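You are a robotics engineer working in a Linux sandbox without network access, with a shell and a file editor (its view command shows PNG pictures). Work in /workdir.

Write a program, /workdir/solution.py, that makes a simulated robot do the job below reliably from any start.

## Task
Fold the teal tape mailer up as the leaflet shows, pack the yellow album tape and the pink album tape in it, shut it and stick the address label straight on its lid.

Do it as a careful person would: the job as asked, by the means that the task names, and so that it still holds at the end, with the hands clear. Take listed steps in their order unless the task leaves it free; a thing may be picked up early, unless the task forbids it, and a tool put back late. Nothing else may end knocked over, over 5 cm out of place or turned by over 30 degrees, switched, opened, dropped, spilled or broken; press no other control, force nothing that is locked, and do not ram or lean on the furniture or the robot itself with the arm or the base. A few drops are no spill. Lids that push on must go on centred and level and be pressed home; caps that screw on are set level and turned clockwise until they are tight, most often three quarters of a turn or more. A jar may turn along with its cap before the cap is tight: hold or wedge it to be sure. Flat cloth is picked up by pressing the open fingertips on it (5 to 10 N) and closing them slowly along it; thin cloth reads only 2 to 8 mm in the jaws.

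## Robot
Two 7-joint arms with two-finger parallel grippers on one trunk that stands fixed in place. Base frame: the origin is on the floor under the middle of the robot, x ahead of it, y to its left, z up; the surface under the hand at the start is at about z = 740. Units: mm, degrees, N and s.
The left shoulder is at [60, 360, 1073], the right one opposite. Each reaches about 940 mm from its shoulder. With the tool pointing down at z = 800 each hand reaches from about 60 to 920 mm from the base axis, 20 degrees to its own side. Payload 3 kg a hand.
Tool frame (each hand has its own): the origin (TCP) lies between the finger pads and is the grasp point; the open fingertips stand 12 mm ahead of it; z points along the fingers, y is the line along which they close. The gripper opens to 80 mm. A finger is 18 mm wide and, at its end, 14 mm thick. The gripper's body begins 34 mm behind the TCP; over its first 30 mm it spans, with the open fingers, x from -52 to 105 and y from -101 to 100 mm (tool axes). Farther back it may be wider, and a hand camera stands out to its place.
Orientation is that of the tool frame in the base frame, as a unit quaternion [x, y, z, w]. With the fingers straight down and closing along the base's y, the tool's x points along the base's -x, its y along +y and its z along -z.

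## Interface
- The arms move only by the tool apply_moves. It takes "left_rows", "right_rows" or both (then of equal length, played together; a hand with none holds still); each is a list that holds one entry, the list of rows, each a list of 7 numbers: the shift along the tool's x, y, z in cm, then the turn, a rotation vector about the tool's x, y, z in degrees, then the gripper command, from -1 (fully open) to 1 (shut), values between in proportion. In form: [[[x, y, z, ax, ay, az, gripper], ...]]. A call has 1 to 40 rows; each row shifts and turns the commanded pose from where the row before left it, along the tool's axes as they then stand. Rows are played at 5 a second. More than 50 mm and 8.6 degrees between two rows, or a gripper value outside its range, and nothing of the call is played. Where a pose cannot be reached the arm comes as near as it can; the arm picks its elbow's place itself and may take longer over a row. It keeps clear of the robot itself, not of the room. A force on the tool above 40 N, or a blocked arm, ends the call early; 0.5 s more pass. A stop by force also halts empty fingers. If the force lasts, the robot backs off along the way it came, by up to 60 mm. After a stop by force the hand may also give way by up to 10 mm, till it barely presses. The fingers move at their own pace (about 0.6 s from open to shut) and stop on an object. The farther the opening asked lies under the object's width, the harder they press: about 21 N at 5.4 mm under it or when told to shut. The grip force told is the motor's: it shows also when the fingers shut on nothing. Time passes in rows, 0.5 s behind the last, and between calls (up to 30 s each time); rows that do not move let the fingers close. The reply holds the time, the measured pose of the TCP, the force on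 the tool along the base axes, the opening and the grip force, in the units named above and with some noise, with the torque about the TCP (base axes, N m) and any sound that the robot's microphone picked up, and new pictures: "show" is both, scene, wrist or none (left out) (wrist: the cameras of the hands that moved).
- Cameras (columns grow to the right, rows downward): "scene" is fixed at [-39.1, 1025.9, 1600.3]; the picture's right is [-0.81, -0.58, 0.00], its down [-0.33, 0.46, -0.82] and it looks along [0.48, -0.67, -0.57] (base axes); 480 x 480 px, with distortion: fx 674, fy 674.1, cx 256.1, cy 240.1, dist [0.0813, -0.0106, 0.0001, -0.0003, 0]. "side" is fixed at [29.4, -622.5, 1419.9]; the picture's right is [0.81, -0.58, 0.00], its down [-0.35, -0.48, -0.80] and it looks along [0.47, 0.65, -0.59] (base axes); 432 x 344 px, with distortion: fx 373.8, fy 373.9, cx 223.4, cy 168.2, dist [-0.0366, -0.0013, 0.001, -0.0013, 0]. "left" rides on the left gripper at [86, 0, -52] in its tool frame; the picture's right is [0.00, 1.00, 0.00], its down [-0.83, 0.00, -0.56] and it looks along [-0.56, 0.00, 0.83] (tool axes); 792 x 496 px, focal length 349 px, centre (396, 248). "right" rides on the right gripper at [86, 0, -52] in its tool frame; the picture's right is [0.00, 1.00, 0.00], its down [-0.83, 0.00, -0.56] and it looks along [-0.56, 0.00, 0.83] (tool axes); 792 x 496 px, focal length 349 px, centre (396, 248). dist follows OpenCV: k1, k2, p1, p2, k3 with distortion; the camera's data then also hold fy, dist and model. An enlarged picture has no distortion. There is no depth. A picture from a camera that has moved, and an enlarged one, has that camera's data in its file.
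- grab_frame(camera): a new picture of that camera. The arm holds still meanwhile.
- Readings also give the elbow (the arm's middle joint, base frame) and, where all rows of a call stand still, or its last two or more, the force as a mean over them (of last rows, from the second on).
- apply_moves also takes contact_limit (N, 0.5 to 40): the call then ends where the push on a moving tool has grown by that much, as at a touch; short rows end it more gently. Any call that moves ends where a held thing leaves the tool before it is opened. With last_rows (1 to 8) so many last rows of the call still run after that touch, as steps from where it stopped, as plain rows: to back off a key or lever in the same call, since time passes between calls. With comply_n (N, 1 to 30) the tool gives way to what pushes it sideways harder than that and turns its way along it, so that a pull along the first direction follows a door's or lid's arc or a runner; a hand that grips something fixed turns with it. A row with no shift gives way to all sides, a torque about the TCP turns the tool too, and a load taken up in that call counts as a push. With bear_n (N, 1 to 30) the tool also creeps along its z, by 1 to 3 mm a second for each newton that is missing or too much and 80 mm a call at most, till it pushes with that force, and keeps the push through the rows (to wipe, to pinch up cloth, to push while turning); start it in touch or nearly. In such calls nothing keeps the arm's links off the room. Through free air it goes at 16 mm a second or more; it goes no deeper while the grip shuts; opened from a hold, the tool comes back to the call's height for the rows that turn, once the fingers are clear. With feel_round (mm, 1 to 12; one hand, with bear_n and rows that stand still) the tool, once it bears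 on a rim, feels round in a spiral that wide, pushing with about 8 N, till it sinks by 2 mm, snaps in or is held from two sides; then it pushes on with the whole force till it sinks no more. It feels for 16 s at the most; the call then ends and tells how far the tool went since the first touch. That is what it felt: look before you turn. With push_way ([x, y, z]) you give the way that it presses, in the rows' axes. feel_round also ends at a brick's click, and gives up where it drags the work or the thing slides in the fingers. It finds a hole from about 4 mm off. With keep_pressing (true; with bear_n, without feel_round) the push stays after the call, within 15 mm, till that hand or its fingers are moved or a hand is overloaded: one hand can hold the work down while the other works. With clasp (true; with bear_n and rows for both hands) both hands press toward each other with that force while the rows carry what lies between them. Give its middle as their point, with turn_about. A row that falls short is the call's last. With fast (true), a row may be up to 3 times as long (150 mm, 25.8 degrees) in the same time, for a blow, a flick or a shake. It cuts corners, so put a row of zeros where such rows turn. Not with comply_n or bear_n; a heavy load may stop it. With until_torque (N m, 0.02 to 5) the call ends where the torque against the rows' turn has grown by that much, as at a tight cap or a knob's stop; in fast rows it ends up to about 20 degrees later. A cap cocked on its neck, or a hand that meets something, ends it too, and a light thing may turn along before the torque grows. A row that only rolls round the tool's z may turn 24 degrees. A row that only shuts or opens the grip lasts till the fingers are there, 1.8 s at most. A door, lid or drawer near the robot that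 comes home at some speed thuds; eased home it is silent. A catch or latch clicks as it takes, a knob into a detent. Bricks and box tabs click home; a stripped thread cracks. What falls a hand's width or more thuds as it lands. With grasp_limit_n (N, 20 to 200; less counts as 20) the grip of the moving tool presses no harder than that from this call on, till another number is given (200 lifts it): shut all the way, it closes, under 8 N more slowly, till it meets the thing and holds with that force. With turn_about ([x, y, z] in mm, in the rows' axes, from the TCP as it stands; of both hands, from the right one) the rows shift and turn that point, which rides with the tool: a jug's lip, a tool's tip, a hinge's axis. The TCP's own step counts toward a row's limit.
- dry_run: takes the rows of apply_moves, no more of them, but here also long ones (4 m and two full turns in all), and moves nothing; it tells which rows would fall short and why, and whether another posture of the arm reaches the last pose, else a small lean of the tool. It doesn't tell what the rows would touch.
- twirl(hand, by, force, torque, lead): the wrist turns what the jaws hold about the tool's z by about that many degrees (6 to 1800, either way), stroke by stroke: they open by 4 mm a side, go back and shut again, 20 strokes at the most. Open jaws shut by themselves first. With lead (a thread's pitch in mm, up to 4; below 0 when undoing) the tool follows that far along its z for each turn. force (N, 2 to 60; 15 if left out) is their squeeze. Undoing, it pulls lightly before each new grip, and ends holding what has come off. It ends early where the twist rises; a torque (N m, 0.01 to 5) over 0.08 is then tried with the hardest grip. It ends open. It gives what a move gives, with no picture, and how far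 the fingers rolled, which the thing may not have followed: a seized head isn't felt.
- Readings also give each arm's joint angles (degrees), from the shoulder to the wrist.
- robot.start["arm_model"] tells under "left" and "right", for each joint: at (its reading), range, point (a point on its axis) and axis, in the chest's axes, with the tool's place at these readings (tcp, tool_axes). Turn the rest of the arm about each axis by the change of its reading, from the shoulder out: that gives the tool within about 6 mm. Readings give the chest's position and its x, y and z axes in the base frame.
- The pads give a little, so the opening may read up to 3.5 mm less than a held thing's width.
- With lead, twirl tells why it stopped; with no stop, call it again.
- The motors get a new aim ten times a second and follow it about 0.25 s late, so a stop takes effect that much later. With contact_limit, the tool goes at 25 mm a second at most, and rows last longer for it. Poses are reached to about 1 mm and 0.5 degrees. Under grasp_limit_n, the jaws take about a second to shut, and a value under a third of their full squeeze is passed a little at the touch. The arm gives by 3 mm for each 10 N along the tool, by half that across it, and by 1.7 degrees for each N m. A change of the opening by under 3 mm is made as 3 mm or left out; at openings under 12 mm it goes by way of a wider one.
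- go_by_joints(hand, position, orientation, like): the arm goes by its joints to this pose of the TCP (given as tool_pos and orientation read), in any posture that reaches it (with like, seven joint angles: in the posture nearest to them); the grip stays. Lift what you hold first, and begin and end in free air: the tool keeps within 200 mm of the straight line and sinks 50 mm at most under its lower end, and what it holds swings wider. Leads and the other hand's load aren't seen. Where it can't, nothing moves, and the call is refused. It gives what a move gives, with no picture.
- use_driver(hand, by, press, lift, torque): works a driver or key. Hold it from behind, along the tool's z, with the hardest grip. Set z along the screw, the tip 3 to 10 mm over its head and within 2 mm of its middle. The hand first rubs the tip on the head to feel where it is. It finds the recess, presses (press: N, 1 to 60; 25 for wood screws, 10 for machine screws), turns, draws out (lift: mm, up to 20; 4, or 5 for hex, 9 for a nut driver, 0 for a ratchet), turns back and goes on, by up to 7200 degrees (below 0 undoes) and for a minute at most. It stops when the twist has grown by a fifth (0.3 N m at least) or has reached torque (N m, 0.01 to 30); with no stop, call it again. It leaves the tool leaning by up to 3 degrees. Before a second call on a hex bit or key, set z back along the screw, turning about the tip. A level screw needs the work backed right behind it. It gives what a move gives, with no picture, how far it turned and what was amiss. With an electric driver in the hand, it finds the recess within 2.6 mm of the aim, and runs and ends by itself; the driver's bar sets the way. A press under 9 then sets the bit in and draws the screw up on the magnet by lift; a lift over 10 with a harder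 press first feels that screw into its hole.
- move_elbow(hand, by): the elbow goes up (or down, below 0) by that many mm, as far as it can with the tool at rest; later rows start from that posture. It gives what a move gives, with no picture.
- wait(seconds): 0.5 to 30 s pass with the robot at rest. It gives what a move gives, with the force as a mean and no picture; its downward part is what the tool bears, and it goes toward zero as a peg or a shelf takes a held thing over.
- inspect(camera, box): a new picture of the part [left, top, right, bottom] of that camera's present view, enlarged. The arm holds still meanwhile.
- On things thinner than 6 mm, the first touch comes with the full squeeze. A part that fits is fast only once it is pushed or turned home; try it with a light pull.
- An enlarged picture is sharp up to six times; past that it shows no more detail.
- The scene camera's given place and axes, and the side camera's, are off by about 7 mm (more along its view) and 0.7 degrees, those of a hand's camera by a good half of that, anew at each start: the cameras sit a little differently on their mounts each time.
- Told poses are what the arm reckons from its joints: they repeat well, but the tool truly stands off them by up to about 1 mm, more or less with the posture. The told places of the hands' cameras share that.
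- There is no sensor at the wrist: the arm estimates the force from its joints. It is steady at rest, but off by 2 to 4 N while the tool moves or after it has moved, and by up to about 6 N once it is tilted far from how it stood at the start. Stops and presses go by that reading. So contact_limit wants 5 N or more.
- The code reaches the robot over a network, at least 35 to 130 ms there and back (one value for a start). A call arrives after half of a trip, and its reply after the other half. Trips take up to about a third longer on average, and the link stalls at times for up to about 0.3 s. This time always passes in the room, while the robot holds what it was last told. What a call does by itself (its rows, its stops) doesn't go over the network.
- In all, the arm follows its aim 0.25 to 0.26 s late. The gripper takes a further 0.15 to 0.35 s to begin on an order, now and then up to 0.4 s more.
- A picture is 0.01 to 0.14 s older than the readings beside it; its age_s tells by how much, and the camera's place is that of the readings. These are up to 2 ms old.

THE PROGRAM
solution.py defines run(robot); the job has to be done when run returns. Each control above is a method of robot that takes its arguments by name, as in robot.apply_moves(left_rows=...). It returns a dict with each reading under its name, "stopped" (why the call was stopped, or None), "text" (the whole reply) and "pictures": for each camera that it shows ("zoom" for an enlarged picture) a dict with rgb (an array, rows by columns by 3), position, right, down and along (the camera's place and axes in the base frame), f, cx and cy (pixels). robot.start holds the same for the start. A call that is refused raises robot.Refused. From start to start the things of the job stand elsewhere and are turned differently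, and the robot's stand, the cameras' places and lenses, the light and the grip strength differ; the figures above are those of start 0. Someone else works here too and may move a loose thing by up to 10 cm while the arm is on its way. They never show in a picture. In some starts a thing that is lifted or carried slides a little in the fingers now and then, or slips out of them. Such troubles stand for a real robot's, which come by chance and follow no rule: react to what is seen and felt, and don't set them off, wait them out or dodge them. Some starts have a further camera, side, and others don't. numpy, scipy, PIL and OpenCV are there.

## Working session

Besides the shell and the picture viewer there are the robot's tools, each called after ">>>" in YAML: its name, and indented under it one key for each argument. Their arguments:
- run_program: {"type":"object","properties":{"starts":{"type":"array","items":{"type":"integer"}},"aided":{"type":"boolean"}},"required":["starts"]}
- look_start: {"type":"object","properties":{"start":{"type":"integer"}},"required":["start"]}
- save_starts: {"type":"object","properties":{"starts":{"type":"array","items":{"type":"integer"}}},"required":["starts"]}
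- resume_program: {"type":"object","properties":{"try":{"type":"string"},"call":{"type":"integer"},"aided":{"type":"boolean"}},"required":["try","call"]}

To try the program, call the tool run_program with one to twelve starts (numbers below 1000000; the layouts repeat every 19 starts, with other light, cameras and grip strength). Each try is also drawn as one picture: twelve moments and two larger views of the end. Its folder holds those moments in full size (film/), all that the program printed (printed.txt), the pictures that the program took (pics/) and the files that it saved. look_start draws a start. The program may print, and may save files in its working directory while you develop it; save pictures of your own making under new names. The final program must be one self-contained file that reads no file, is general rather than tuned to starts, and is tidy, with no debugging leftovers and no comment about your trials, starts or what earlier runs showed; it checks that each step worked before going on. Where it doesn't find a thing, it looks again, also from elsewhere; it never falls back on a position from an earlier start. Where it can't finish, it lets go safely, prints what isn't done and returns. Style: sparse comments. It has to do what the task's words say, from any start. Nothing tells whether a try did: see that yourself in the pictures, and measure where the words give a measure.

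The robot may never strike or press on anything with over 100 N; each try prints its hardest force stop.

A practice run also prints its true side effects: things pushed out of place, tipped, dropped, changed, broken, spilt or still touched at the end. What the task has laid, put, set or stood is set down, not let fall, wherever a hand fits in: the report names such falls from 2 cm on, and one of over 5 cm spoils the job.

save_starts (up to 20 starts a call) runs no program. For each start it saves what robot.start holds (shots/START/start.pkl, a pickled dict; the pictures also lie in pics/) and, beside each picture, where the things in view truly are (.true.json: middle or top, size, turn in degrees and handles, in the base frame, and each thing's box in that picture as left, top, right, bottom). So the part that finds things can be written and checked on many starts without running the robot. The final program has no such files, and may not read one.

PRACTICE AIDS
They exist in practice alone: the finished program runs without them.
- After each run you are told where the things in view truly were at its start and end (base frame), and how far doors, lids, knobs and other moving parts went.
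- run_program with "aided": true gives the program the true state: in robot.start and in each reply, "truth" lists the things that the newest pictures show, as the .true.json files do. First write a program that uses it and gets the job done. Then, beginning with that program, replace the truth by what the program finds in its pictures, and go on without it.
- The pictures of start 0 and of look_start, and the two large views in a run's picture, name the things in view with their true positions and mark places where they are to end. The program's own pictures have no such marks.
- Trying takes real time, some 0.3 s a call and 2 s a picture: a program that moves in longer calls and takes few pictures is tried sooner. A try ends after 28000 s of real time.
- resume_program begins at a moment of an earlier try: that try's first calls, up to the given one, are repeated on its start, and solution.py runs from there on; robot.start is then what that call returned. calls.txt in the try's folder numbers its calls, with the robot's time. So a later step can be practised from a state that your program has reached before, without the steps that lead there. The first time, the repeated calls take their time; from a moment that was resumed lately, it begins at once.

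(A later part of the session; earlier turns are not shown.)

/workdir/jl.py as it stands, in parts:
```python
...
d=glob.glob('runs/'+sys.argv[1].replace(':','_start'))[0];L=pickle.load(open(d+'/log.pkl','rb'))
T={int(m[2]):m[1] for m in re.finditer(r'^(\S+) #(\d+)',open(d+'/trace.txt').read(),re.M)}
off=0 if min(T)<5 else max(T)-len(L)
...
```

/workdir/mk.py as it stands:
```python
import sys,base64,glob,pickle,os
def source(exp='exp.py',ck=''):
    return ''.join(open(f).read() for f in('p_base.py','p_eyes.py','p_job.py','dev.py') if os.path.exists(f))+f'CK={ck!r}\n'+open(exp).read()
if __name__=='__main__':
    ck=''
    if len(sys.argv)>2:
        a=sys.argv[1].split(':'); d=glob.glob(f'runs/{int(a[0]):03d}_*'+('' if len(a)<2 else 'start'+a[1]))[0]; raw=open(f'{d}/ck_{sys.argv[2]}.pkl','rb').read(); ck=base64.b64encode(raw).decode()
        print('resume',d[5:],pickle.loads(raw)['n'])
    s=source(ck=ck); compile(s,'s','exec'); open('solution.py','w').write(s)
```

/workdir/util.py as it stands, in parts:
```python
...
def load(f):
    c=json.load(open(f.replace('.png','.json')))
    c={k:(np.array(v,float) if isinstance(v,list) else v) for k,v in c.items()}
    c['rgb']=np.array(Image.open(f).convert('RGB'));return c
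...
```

View /workdir/v/a.png

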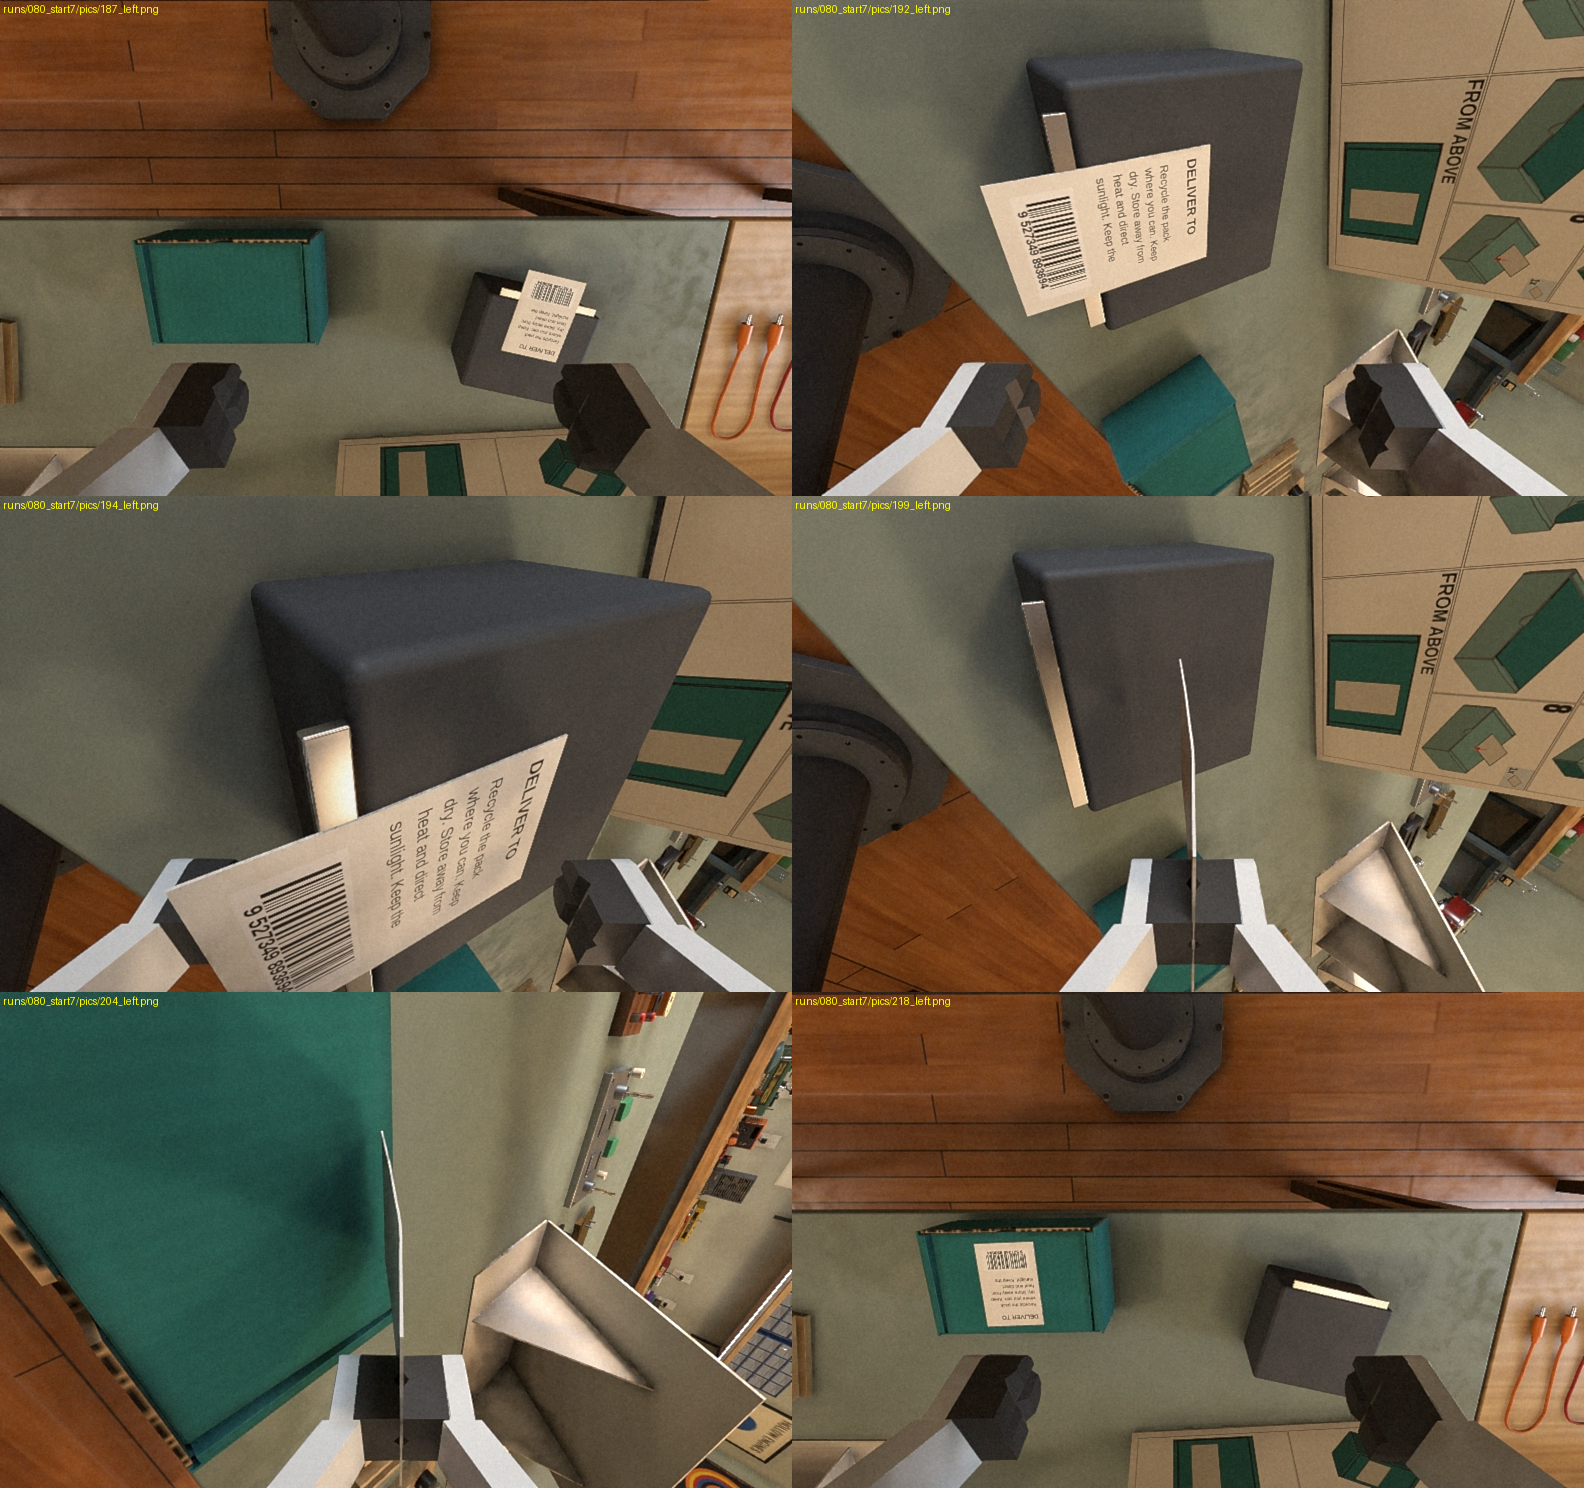

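```bash
cd /workdir; python3 -c "
import pickle,numpy as np
S=pickle.load(open('runs/080_start7/snaps.pkl','rb'))
for s in S[-9:]:
    k={t['name']:t for t in s['truth']}
    print(s['n'],s['cam'],s['line'],s['pose'][0].round(1),{n:(k[n]['centre'],k[n]['yaw'],k[n]['tilt']) for n in k if n in('teal tape mailer','address label')})
L=pickle.load(open('runs/080_start7/log.pkl','rb'))
for i,(k,kw,o) in enumerate(L[-24:]):
    print(i,k,o['clock'],o['left_tool_pos'],o['left_joint angles'],o['right_tool_pos'],o['stopped'],o['left_force'])
"; tail -32 runs/080_start7/calls.txt | cut -c1-120
```

```text
150 left labelling [ 399.3  131.1 1076.2] {'teal tape mailer': ([478.0, -44.0, 741.0], -90.0, 0), 'address label': ([498.0, 280.0, 815.0], -104.0, 0)}
151 right labelling [ 399.6 -339.  1075.9] {'teal tape mailer': ([478.0, -44.0, 741.0], -90.0, 0), 'address label': ([498.0, 280.0, 815.0], -104.0, 0)}
155 left peel_label [482.1 284.2 905.7] {'teal tape mailer': ([478.0, -44.0, 741.0], -90.0, 0), 'address label': ([498.0, 280.0, 815.0], -104.0, 0)}
157 left peel_label [490.7 281.8 822.7] {'teal tape mailer': ([478.0, -44.0, 741.0], -90.0, 0), 'address label': ([498.0, 280.0, 815.0], -104.0, 0)}
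161 left peel_label [486.1 283.3 920.2] {'teal tape mailer': ([478.0, -44.0, 741.0], -90.0, 0), 'address label': ([504.0, 278.0, 884.0], -104.0, 64)}
166 left stick_label [463.4 -63.3 875.4] {'teal tape mailer': ([476.0, -52.0, 741.0], -89.0, 0), 'address label': ([489.0, -56.0, 846.0], -88.0, 50)}
168 left stick_label [442.2 -63.1 820.8] {'teal tape mailer': ([474.0, -52.0, 741.0], -89.0, 0), 'address label': ([479.0, -56.0, 814.0], -88.0, 2)}
179 left labelling [ 399.3  131.1 1075.7] {'teal tape mailer': ([475.0, -53.0, 741.0], -89.0, 0), 'address label': ([476.0, -57.0, 802.0], -88.0, 2)}
180 right labelling [ 399.4 -339.  1075.8] {'teal tape mailer': ([475.0, -53.0, 741.0], -89.0, 0), 'address label': ([476.0, -57.0, 802.0], -88.0, 2)}
0 apply_moves 391.0 [478.9, 34.9, 922.2] [-29.6, 32.7, 69.0, 123.0, -29.2, 56.6, 7.1] [479.0, -197.8, 951.2] None [-0.5, 1.0, 1.6]
1 apply_moves 393.4 [398.0, 130.8, 1076.9] [-84.1, 29.3, 120.8, 130.7, -11.4, 81.0, 46.9] [397.9, -339.7, 1076.2] None [0.4, 1.0, 0.9]
2 go_by_joints 395.1 [399.4, 131.0, 1076.0] [-61.4, 62.3, 111.2, 127.8, -36.9, 94.7, 71.6] [398.3, -339.8, 1076.2] None [-0.6, 1.4, 0.9]
3 go_by_joints 396.7 [399.3, 131.1, 1076.2] [-61.4, 62.2, 111.2, 127.9, -36.8, 94.7, 71.6] [399.6, -339.0, 1075.9] None [-0.3, 2.0, 0.7]
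4 apply_moves 400.7 [482.1, 284.2, 905.7] [-97.8, 81.8, 87.6, 158.9, -113.9, 62.1, -34.9] [399.1, -339.0, 1076.1] None [-1.0, 1.1, 1.7]
5 apply_moves 402.8 [490.7, 281.8, 822.7] [-91.7, 82.0, 72.9, 153.9, -128.6, 57.2, -30.1] [399.2, -338.9, 1076.1] None [-1.5, 2.5, 1.2]
6 apply_moves 405.8 [474.9, 285.6, 839.2] [-95.3, 80.1, 75.3, 157.5, -126.5, 57.0, -30.4] [399.3, -339.0, 1076.1] None [0.0, 1.3, 0.9]
7 apply_moves 407.5 [470.8, 286.7, 837.4] [-95.9, 79.9, 74.9, 158.0, -127.0, 56.8, -30.4] [399.2, -339.1, 1076.1] None [-0.5, 1.3, 0.0]
8 apply_moves 410.3 [486.1, 283.3, 920.2] [-97.4, 79.2, 90.5, 158.3, -110.3, 60.8, -34.7] [399.3, -339.0, 1076.1] None [-1.7, 0.5, -0.7]
9 go_by_joints 413.7 [463.2, -63.5, 950.2] [-6.6, 20.4, 60.6, 129.3, -90.2, 48.2, 28.9] [399.2, -339.2, 1076.0] None [-2.6, 2.2, 0.7]
10 apply_moves 414.5 [463.3, -63.3, 950.1] [-6.5, 20.5, 60.6, 129.2, -90.1, 48.4, 29.0] [399.2, -339.0, 1076.1] None [-2.7, 2.3, 0.4]
11 go_by_joints 415.3 [463.2, -63.5, 950.1] [-6.4, 20.6, 60.6, 129.2, -89.9, 48.6, 29.1] [399.2, -339.0, 1076.1] None [-2.9, 2.1, 0.7]
12 apply_moves 417.0 [463.4, -63.3, 875.4] [1.2, 31.5, 52.6, 127.5, -101.8, 53.0, 37.8] [399.3, -339.1, 1076.0] None [-1.4, 1.1, 1.5]
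13 apply_moves 420.8 [442.2, -63.1, 820.8] [5.6, 38.4, 49.3, 127.7, -108.5, 57.1, 44.6] [399.2, -339.0, 1076.1] None [0.6, 1.6, 1.6]
14 apply_moves 428.1 [442.1, -63.2, 820.5] [5.5, 38.4, 49.3, 127.7, -108.7, 57.0, 44.9] [513.7, -62.4, 819.4] None [0.5, 1.7, -1.4]
15 apply_moves 431.4 [410.1, -63.2, 837.3] [5.9, 34.0, 52.0, 131.7, -105.0, 57.7, 46.0] [513.6, -62.4, 819.2] None [-1.2, 2.0, -1.8]
16 apply_moves 435.3 [410.2, -63.6, 837.2] [6.0, 34.0, 52.0, 131.6, -105.0, 57.7, 45.9] [530.4, -234.1, 1052.7] None [-1.3, 1.9, -0.2]
17 apply_moves 438.7 [410.4, -63.5, 837.1] [6.0, 34.0, 52.0, 131.6, -105.0, 57.7, 45.9] [399.0, -339.0, 1075.6] None [-0.5, 0.9, 0.9]
18 go_by_joints 440.3 [410.9, -63.1, 837.2] [6.0, 34.0, 52.0, 131.6, -105.0, 57.6, 45.9] [398.8, -338.9, 1076.4] None [-0.3, 1.4, 1.0]
19 apply_moves 448.9 [477.4, -63.3, 825.2] [-3.0, 44.2, 50.0, 114.1, -48.3, 45.4, 76.0] [399.5, -338.9, 1075.7] None [-2.3, 0.8, 0.3]
20 apply_moves 451.8 [447.1, -63.5, 824.5] [-3.2, 42.1, 51.0, 118.6, -48.8, 43.4, 79.2] [399.4, -338.9, 1075.8] None [-1.2, 1.0, -0.2]
21 apply_moves 453.1 [479.5, -43.3, 913.0] [-14.1, 40.1, 62.5, 112.0, -32.8, 59.8, 64.1] [399.4, -338.6, 1075.9] None [-1.5, 0.2, 0.5]
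22 apply_moves 454.9 [399.8, 131.2, 1075.3] [-75.6, 38.2, 115.2, 130.4, -19.5, 82.8, 54.4] [399.6, -339.0, 1075.7] None [-1.9, -0.2, 0.7]
23 go_by_joints 456.3 [399.3, 131.1, 1075.7] [-61.4, 62.4, 111.2, 127.9, -36.9, 94.7, 71.5] [399.4, -339.0, 1075.8] None [-1.9, 1.5, 0.8]
149 396.7 s go_by_joints
150 396.8 s grab_frame
151 396.8 s grab_frame
152 396.9 s dry_run
153 397.0 s dry_run
154 400.7 s apply_moves
155 400.8 s grab_frame
156 402.8 s apply_moves
157 402.8 s grab_frame
158 405.8 s apply_moves
159 407.5 s apply_moves
160 410.3 s apply_moves
161 410.4 s grab_frame
162 413.7 s go_by_joints
163 414.5 s apply_moves
164 415.3 s go_by_joints
165 417.0 s apply_moves
166 417.1 s grab_frame
167 420.8 s apply_moves
168 420.9 s grab_frame
169 428.1 s apply_moves
170 431.4 s apply_moves
171 435.3 s apply_moves
172 438.7 s apply_moves
173 440.3 s go_by_joints
174 448.9 s apply_moves
175 451.8 s apply_moves
176 453.1 s apply_moves
177 454.9 s apply_moves
178 456.3 s go_by_joints
179 456.4 s grab_frame
180 456.4 s grab_frame
```

```bash
cd /workdir; grep -H -E "^(push|shove|hop|scoop|pinch|stood) " runs/07[1-8]*/trace.txt runs/080*/trace.txt | sed 's/runs\///; s/\/trace.txt//; s/ t[0-9]* / /; s/L([^)]*) F([^)]*) w[0-9.]* R/R/' | cut -c1-130 | grep -E "stood|shove|push"
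```

```text
071_start19:push #5 R(-129,-25,0.5) F(-1,1,2) w0.0 box(1,0,2) y0 t0
071_start19:shove #6 R(-104,-25,82.0) F(-1,1,-0) w0.0 box(2,0,2) y0 t0
071_start20:push #5 R(-129,-25,-0.1) F(-3,-1,4) w0.0 box(0,0,2) y0 t0
071_start20:shove #6 R(-106,-25,82.9) F(-5,-1,1) w0.0 box(8,-0,28) y0 t26 bw=25 fw=7 lid=2
071_start20:stood #12 R(-56,-59,34.4) F(1,1,2) w2.5 box(1,-1,2) y0 t0 fw=88
071_start32:push #5 R(-129,-25,-0.3) F(-5,-0,1) w0.0 box(1,-1,2) y0 t0
071_start32:shove #6 R(-106,-25,82.6) F(-6,-2,1) w0.0 box(7,-1,28) y0 t27 bw=26 fw=7
071_start32:stood #12 R(-56,-60,34.4) F(-0,0,5) w2.9 box(0,-1,2) y0 t0 fw=89
071_start37:push #5 R(-130,-25,-0.5) F(-6,-3,-2) w0.0 box(-0,-1,2) y0 t0
071_start37:shove #6 R(-107,-25,82.5) F(-6,-0,-0) w0.0 box(7,-0,28) y0 t27 bw=27 fw=7
071_start37:stood #12 R(-58,-59,33.4) F(-0,1,3) w2.9 box(-0,-1,2) y0 t0 fw=88
074_start19:push #5 R(-129,-25,0.6) F(-9,-1,4) w0.0 box(1,0,2) y0 t0
074_start19:shove #6 R(-107,-25,81.7) F(-9,-2,4) w0.0 box(7,-1,27) y0 t26 bw=26 fw=7
074_start19:stood #12 R(-57,-60,31.8) F(-3,-3,1) w2.7 box(0,-1,2) y0 t0 fw=90
074_start34:push #5 R(-129,-25,0.6) F(-8,-0,4) w0.0 box(1,0,2) y0 t0
074_start34:shove #6 R(-106,-26,82.1) F(-6,-2,4) w0.0 box(7,-0,27) y0 t26 bw=26 fw=7
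074_start34:stood #12 R(-57,-60,33.9) F(1,-1,3) w2.9 box(0,-1,2) y0 t0 fw=89
074_start43:push #5 R(-130,-25,-0.4) F(-12,-3,1) w0.0 box(0,0,2) y0 t0
074_start43:shove #6 R(-106,-25,82.4) F(-7,-3,1) w0.0 box(7,-1,28) y0 t27 bw=27 fw=7
074_start43:stood #12 R(-58,-60,32.5) F(-0,-2,4) w2.9 box(0,0,2) y0 t0 fw=89
074_start45:push #5 L(-130,24,0.5) F(-12,3,4) w0.0 box(1,-0,2) y0 t0
074_start45:shove #6 L(-107,25,82.3) F(-8,4,1) w0.0 box(7,-0,27) y0 t26 bw=26 fw=9
074_start45:stood #12 R(101,-21,7.5) F(0,4,6) w80.0 L(-57,60,31.1) F(1,1,0) w2.9 box(0,1,2) y0 t0 fw=89
075_start0:push #5 R(-130,-25,0.5) F(-10,-4,2) w0.0 box(1,0,2) y0 t0
075_start0:shove #6 R(-107,-25,81.8) F(-6,-3,2) w0.0 box(8,-1,27) y0 t26 bw=25 fw=9
075_start0:stood #12 R(-57,-60,33.0) F(-1,-2,2) w2.9 box(1,-1,2) y0 t0 fw=89
075_start15:push #5 R(-130,-25,0.7) F(-9,-1,4) w0.0 box(1,0,2) y0 t0
075_start15:shove #6 R(-106,-26,82.7) F(-7,-3,4) w0.0 box(8,-0,27) y0 t26 bw=26 fw=8
075_start15:stood #12 R(-56,-60,38.4) F(0,-1,3) w3.1 box(1,-1,2) y0 t0 fw=88
075_start5:push #5 R(-130,-25,-0.6) F(-11,-3,-1) w0.0 box(1,0,2) y0 t0
075_start5:shove #6 R(-106,-26,82.4) F(-7,-4,-0) w0.0 box(7,-1,28) y0 t27 bw=27 fw=7
075_start5:stood #12 R(-58,-60,32.7) F(-1,-2,2) w3.0 box(0,-1,2) y0 t0 fw=89
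075_start7:push #5 L(-130,25,0.5) F(-13,4,6) w0.0 box(0,0,2) y0 t0
075_start7:shove #6 L(-107,25,82.6) F(-9,4,2) w0.0 box(7,-0,27) y0 t26 bw=26 fw=9
075_start7:stood #12 R(101,-22,7.5) F(-0,-1,2) w80.0 L(-57,60,31.3) F(-2,2,3) w2.9 box(1,-0,2) y0 t0 fw=89
078_start0:push #5 R(-130,-25,0.5) F(-11,-5,3) w0.0 box(1,0,2) y0 t0
078_start0:shove #6 R(-107,-25,81.9) F(-6,-3,3) w0.0 box(8,0,27) y0 t26 bw=26 fw=8
078_start0:stood #12 R(-57,-60,33.3) F(-1,-2,2) w2.9 box(1,0,2) y0 t0 fw=88
078_start14:push #5 R(-129,-25,0.0) F(-9,-3,1) w0.0 box(0,-1,2) y0 t0
078_start14:shove #6 R(-106,-26,82.1) F(-5,-6,2) w0.0 box(7,-1,27) y0 t26 bw=26 fw=7
078_start14:stood #12 R(-57,-60,32.7) F(-0,-2,5) w2.8 box(0,-1,2) y0 t0 fw=89
078_start16:push #5 R(-131,-25,0.4) F(-12,-4,5) w0.0 box(0,0,2) y0 t0
078_start16:shove #6 R(-107,-25,81.7) F(-10,-6,4) w0.0 box(6,-1,26) y0 t26 bw=25 fw=9
078_start16:stood #12 R(-57,-60,31.4) F(0,-1,3) w3.0 box(-0,-1,2) y0 t0 fw=89
078_start7:push #5 L(-130,25,0.7) F(-14,4,6) w0.0 box(0,0,2) y0 t0
078_start7:shove #6 L(-107,25,82.4) F(-10,4,3) w0.0 box(7,-0,27) y0 t26 bw=26 fw=9
078_start7:stood #12 R(100,-21,7.6) F(-1,-2,4) w80.0 L(-57,61,30.9) F(-3,2,3) w2.9 box(0,1,2) y0 t0 fw=89
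080_start14:push #16 R(-129,-25,0.2) F(-10,-2,2) w0.0 box(0,-1,2) y0 t0
080_start14:shove #17 R(-106,-26,82.1) F(-6,-5,1) w0.0 box(7,-1,27) y0 t26 bw=26 fw=7
080_start14:stood #23 R(-56,-60,50.5) F(1,-3,2) w2.8 box(0,-1,11) y0 t9 bw=9 fw=80
080_start16:push #16 R(-131,-25,0.4) F(-13,-5,4) w0.0 box(0,0,2) y0 t0
080_start16:shove #17 R(-107,-25,82.6) F(-7,-4,3) w0.0 box(7,-1,27) y0 t26 bw=26 fw=8
080_start16:stood #23 R(-57,-60,38.9) F(3,0,2) w3.0 box(1,-0,2) y0 t0 fw=89
080_start3:push #16 R(-129,-25,0.1) F(-10,1,4) w0.0 box(1,-1,2) y0 t0
080_start3:shove #17 R(-106,-25,82.7) F(-8,-3,2) w0.0 box(8,-1,27) y0 t27 bw=26 fw=7
080_start3:stood #23 R(-57,-60,34.0) F(-2,0,3) w2.7 box(0,-1,2) y0 t0 fw=88
080_start7:push #16 L(-130,25,0.4) F(-12,4,4) w0.0 box(0,0,2) y0 t0
080_start7:shove #17 L(-107,25,82.6) F(-8,3,3) w0.0 box(7,-0,27) y0 t26 bw=26 fw=8
080_start7:stood #23 R(100,-22,7.6) F(-1,-0,3) w80.0 L(-58,60,32.8) F(-1,1,3) w2.9 box(0,0,2) y0 t0 fw=89
```

```bash
cd /workdir; cat runs/080_start3/trace.txt | cut -c1-180 | sed -n '48,80p'; cat mock.py | cut -c1-220
```

```text
fef #65 t190 L(0,110,89.4) F(-1,-0,-0) w0.0 box(-1,-1,2) y0 t1 lbe=73 lfe=86 riw=98 rwt=82
tilt #66 t192 L(-57,173,98.3) F(1,-1,-1) w0.0 R(-9,-56,104.3) F(-1,1,-0) w2.7 box(16,-2,40) y0 t35 lfe=85 riw=98 rwt=82
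l100 #67 t197 L(38,95,122.2) F(-1,2,-1) w0.0 box(16,-3,38) y-1 t38 fw=86 lbe=90 lfe=90 liw=7 low=90 lwt=10 riw=98 rwt=82
flat #70 t203 L(-20,195,160.4) F(0,-1,-0) w0.0 R(-58,-56,40.0) F(1,-1,6) w2.7 box(-1,-2,2) y0 t0 bw=87 fw=89 riw=98 rwt=82
[ck raised2 #71]
r90 #72 t208 L(0,123,109.4) F(-1,1,1) w35.9 box(-1,-2,2) y0 t0 liw=3 low=86 lwt=3 riw=98 rwt=82
hooked #73 t213 L(0,76,26.0) F(-2,-0,2) w35.9 box(-1,-1,1) y0 t0 liw=53 low=90 lwt=99 riw=98 rwt=82
[ck hookedleft #73]
sq #74 t217 L(-0,83,25.8) F(1,-6,6) w9.8 box(-1,-1,2) y0 t0 liw=119 lwt=60 riw=98 rwt=82
sq0 #75 t218 L(-0,84,25.5) F(-0,-3,3) w9.0 box(-1,-1,2) y1 t0 liw=113 lwt=67 riw=98 rwt=82
press #76 t224 L(-0,90,18.8) F(-2,-8,17) w14.8 box(-1,2,2) y1 t0 liw=98 lwt=82 riw=98 rwt=82 heard: click, click
slid #81 t232 R(-57,-55,40.4) F(0,-0,1) w2.7 box(0,-2,2) y0 t1 bw=89 liw=96 riw=98 rwt=82
tray #84 t238 box(2,-4,1) y2 t0 liw=96 lwt=83 rwt=82
[ck tray #84]
tape #92 t248 R(-24,-362,63.3) F(-0,1,2) w16.4 box(2,-4,1) y2 t0 rwt=82
in #97 t256 R(9,1,59.9) F(-6,-2,15) w16.0 box(3,-4,1) y2 t0 liw=96 lwt=83 riw=98 rwt=82 ~Y(27,2,36)y-90t128
out #98 t260 R(-45,-41,170.0) F(-1,1,0) w26.1 box(6,-3,1) y1 t0 lwt=83 riw=98 rwt=82 ~Y(22,1,11)y-89t180
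tape #106 t269 R(45,-372,64.0) F(0,0,2) w16.4 box(6,-3,1) y1 t0 ~Y(22,1,11)y-89t180
in #111 t277 R(-5,-0,66.9) F(-2,-1,2) w16.4 box(6,-3,1) y1 t0 liw=96 lwt=83 riw=98 rwt=82 ~P(9,0,52)y-90t132 ~Y(22,1,11)y-89t180
out #112 t281 R(-45,-40,169.8) F(-0,2,1) w26.5 box(6,-3,1) y1 t0 lwt=83 riw=98 rwt=82 ~P(12,0,28)y-90t180 ~Y(22,1,11)y-89t180
[ck packed #116]
  ! 117 stopped in row 11 (left hand): the force on the tool passed its limit at 55 N (the reading
  ! 118 stopped in row 5 (left hand): the force on the tool passed its limit at 52 N (the readings
fail #118 t290 L(-41,82,65.1) F(1,-0,1) w30.0 R(-25,-276,324.8) F(-1,1,2) w80.0 box(10,-10,1) y3 t0 liw=95 lwt=85 rwt=82 ~P(14,-3,28)y-89t180 ~Y(24,-3,11)y-88t180
import pickle,sys,numpy as np
from geo import *
from lay import things,R2
from mk import source
import os
GAIN=float(os.environ.get('GAIN',3))
PICK={0:(776,-370),6:(776,-370),7:(826,-470),10:(826,-420),11:(726,-320),12:(826,-270),13:(776,-370),16:(676,-320),18:(776,-370)}
MAIL={1:(786,435,-90),2:(711,331,-90),7:(797,268,-86),10:(808,342,-90),11:(726,430,-91),12:(796,485,-90),14:(696,285,-90),16:(672,430,-87),17:(715,430,-90)}
def world(s):
    T=things(s)
    if s in PICK: T['pickup leaflet']=dict(name='pickup leaflet',centre=[*PICK[s],873],yaw=90)
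    if s in MAIL: T['mailer leaflet']=dict(name='mailer leaflet',centre=[*MAIL[s][:2],873],yaw=MAIL[s][2])
    return T
def obstacles(s):
    T=world(s);O={}
    def put(n,P,t):
        P=np.array(P,float);O[n]=np.c_[P[:,:2]@R2(t['yaw']).T+t['centre'][:2],P[:,2]]
    for n,t in T.items():
        if 'leaflet' in n:
            k=1
            put(n[:6],[(a,k*b,z) for a in(-210,210) for b,z in((-96,740),(-90,740),(70,1005),(96,1005))],t)
            put(n[:4]+'sup',[(a,k*b,z) for a in(-162,162) for b,z in((-96,740),(96,740),(50,960))],t)
        elif n in('label feeder','tape holder') or 'album' in n:
            a,c=t['size'][:2]
            if t['tilt']==90: c=t['size'][2]
            put(n[:8],boxp((-a/2,a/2),(-c/2,c/2),t['foot_top_z']),t)
    if 'label fe' not in O:
        t=T['address label']; put('label fe',boxp((-60,60),(-20,98),(740,815)),t)
    px,py=T['pickup leaflet']['centre'][:2]
    O['tubes']=boxp((px-320,px-155),(py-280,py-110),(740,838))
    O['stand']=boxp((-100,165),(-450,450),(600,762))
    return O,T
def follow(K,q,p,M,g=3,m0=17):
    for it in range(8):
        x,N,P,A=K.fk(q);e=np.r_[(p-x)/300,R.from_matrix(M@N.T).as_rotvec()]
        if it and np.linalg.norm(e)<3e-4: break
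        J=np.r_[np.cross(A,x-P).T/300,A.T];lo,hi=q-K.rng[:,0],K.rng[:,1]-q
        z=g*(np.maximum(0,1-lo/m0)-np.maximum(0,1-hi/m0))*(it==0)
        w=np.where((np.minimum(lo,hi)<1e-6)&(it>0),.02,1);Jw=J*w
        Ji=w[:,None]*Jw.T@np.linalg.inv(Jw@Jw.T+1e-5*np.eye(6))
        d=np.degrees(Ji@e)+z-Ji@J@z
        q=np.clip(q+d*min(1,20/(np.abs(d).max()+1e-9)),K.rng[:,0],K.rng[:,1])
    return q,np.linalg.norm(e)
class Mock:
    Refused=Exception
    def __init__(s,layout,every=2):
        s.start=pickle.load(open(f'/workdir/shots/{layout}/start.pkl','rb'));s.O,s.T=obstacles(layout);s.start['truth']=list(s.T.values())
        s.K={h:Kin(h,s.start) for h in('left','right')};s.q={h:k.at.copy() for h,k in s.K.items()};s.w={h:80 for h in s.K}
        s.cmd={h:(np.array(s.start[h+'_tool_pos']),R.from_quat(s.start[h+'_orientation']).as_matrix()) for h in s.K}
        s.t=0;s.log=[];s.every=every;s.tag='';s.extra={};s.layout=layout
    def reply(s):
        r=dict(stopped=None,text='',clock=s.t,truth=s.start['truth'],pictures={})
        for h in s.K:
            p,M=s.cmd[h];r.update({h+'_tool_pos':p,h+'_orientation':R.from_matrix(M).as_quat(),h+'_width':max(s.w[h],2.8),h+'_force':[0,0,0],h+'_joint angles':s.q[h]})
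        return r
    def apply_moves(s,**k):
        rows={h:k[h+'_rows'][0] for h in s.K if h+'_rows' in k};n=len(next(iter(rows.values())));worst={}
        def note(key,v,what):
            if v<worst.get(key,(1e9,))[0]: worst[key]=(v,what)
        A={h:arm(s.K[h],s.q[h],s.w[h]) for h in s.K}
        for i in range(n):
            for h,rr in rows.items():
                p,M=s.cmd[h];r=np.array(rr[i]);s.w[h]=40*(1-r[6]);K=s.K[h];q=s.q[h]
                if not r[:6].any(): continue
                for part in(.5,1):
                    s.cmd[h]=(p+M@r[:3]*10*part,M@R.from_rotvec(r[3:6]*part,degrees=True).as_matrix());q,e=follow(K,q,*s.cmd[h],g=GAIN)
                if e>4e-3:
                    note('reach'+h[0].upper(),-e*300,'');q2,e2=K.ik(*s.cmd[h],np.r_[-50,70,72,135,-85,55,s.q[h][6]],80)
                    if e2<e and e>.03: q=q2
                s.q[h]=q
                d=np.linalg.norm(s.cmd[h][0]-210*s.cmd[h][1][:,2]-K.P[0]*[1,1,0]-[0,0,1073]);note('near'+h[0].upper(),d-276,'')
                m=np.minimum(s.q[h]-s.K[h].rng[:,0],s.K[h].rng[:,1]-s.q[h]);note(h[0].upper(),m.min()*3,f'j{m.argmin()+1}')
            if i%s.every==0 or i==n-1:
                for h in rows:
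                    A[h]=arm(s.K[h],s.q[h],s.w[h])
                    for o,P in {**s.O,**s.extra}.items():
                        c=closest({n_:v for n_,v in A[h].items() if not(n_[0]=='f' and o in('yellow a','pink alb','label fe') and s.free)},{o:P},30)
                        if len(c)>1: note(h[0].upper()+':'+o,c[0],c[1])
                    z=min((v[:,2].min()-740,n_) for n_,v in A[h].items() if n_[0]!='f');note('table'+h[0].upper(),z[0],z[1])
                c=closest(A['left'],A['right'],40)
                if len(c)>1: note('arms',c[0],c[1]+'-'+c[2])
        s.t+=n/5+.6;s.log.append((s.tag,worst));return s.reply()
    free=False
    def go_by_joints(s,hand,position,orientation,like):
        K=s.K[hand];M=R.from_quat(orientation).as_matrix();q,e=K.ik(np.array(position),M,like,200);worst={}
        if e>2e-3: s.log.append(('',{'joints':(-e*300,hand)}))
        if np.abs(q-s.q[hand]).max()>25:
            o='left' if hand=='right' else 'right';B=arm(s.K[o],s.q[o],s.w[o])
            for t in np.linspace(.1,.9,7):
                A=arm(K,s.q[hand]+t*(q-s.q[hand]),s.w[hand])
                for n,c in [(n,closest(A,{n:P},30)) for n,P in s.O.items()]+[('arms',closest(A,B,40))]:
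                    if len(c)>1 and c[0]<worst.get('J'+hand[0]+':'+n,(1e9,))[0]: worst['J'+hand[0]+':'+n]=(c[0],c[1])
            s.log.append(('',worst))
        s.q[hand]=q;s.cmd[hand]=(np.array(position),M);s.t+=4
        return s.reply()
    def dry_run(s,**k):
        r=s.reply();r['text']='fall short' if os.environ.get('SWING') and len(next(iter(k.values()))[0])==7 else '';return r
    def move_elbow(s,hand,by): s.q[hand]=lower(s.K[hand],s.q[hand],by);s.t+=2;return s.reply()
    def wait(s,seconds): s.t+=seconds;return s.reply()
    def __getattr__(s,k): return lambda **kw:s.reply()
def go(layout,src,lim=12):
    g={};exec(src,g);m=Mock(layout);seen={}
    def tell(self,tag,*h):
        seen[tag]=seen.get(tag,0)+1; tag+="'"*(seen[tag]-1)
        if os.environ.get('JL') and h: print(tag,*[x[0].upper()+str(m.q[x].round().astype(int).tolist()).replace(' ','') for x in h])
        if tag.startswith('skew'): m.log.append(('skew',{tag[4:]:(0,'')}))
        m.log[:]=[(t or tag,w) for t,w in m.log]
    g['Job'].tell=tell;g['Job'].mark=lambda *a:None;g['print']=lambda *a,**k:None;g['MOCK']=m
    g['run'](m);out={}
    for t,w in m.log:
        for k,(v,what) in w.items():
            if v<lim and v<out.get((t,k),(1e9,))[0]: out[t,k]=(v,what)
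    return layout,m.t,out
if __name__=='__main__':
    from multiprocessing import Pool
    import os
    src=source(sys.argv[1])+os.environ.get('SET','')
    L=[int(a) for a in sys.argv[2:]] or range(19);A={};lim=float(os.environ.get('LIM',8));only=os.environ.get('ONLY','').split()
    with Pool(2) as p:
        for l,t,out in p.starmap(go,[(l,src,lim) for l in L]):
            for (tag,k),(v,what) in out.items():
                if not only or tag.strip("'") in only: A.setdefault(tag,{}).setdefault((k,what),[]).append(f'{l}:{v:.0f}' if v else str(l))
    for tag,d in A.items():
        print((tag+' | '+'; '.join(f"{k.replace(' ','')} {w} [{' '.join(v) if len(v)<9 else str(len(v))+'x '+v[0]}]" for (k,w),v in d.items()))[:330])
```

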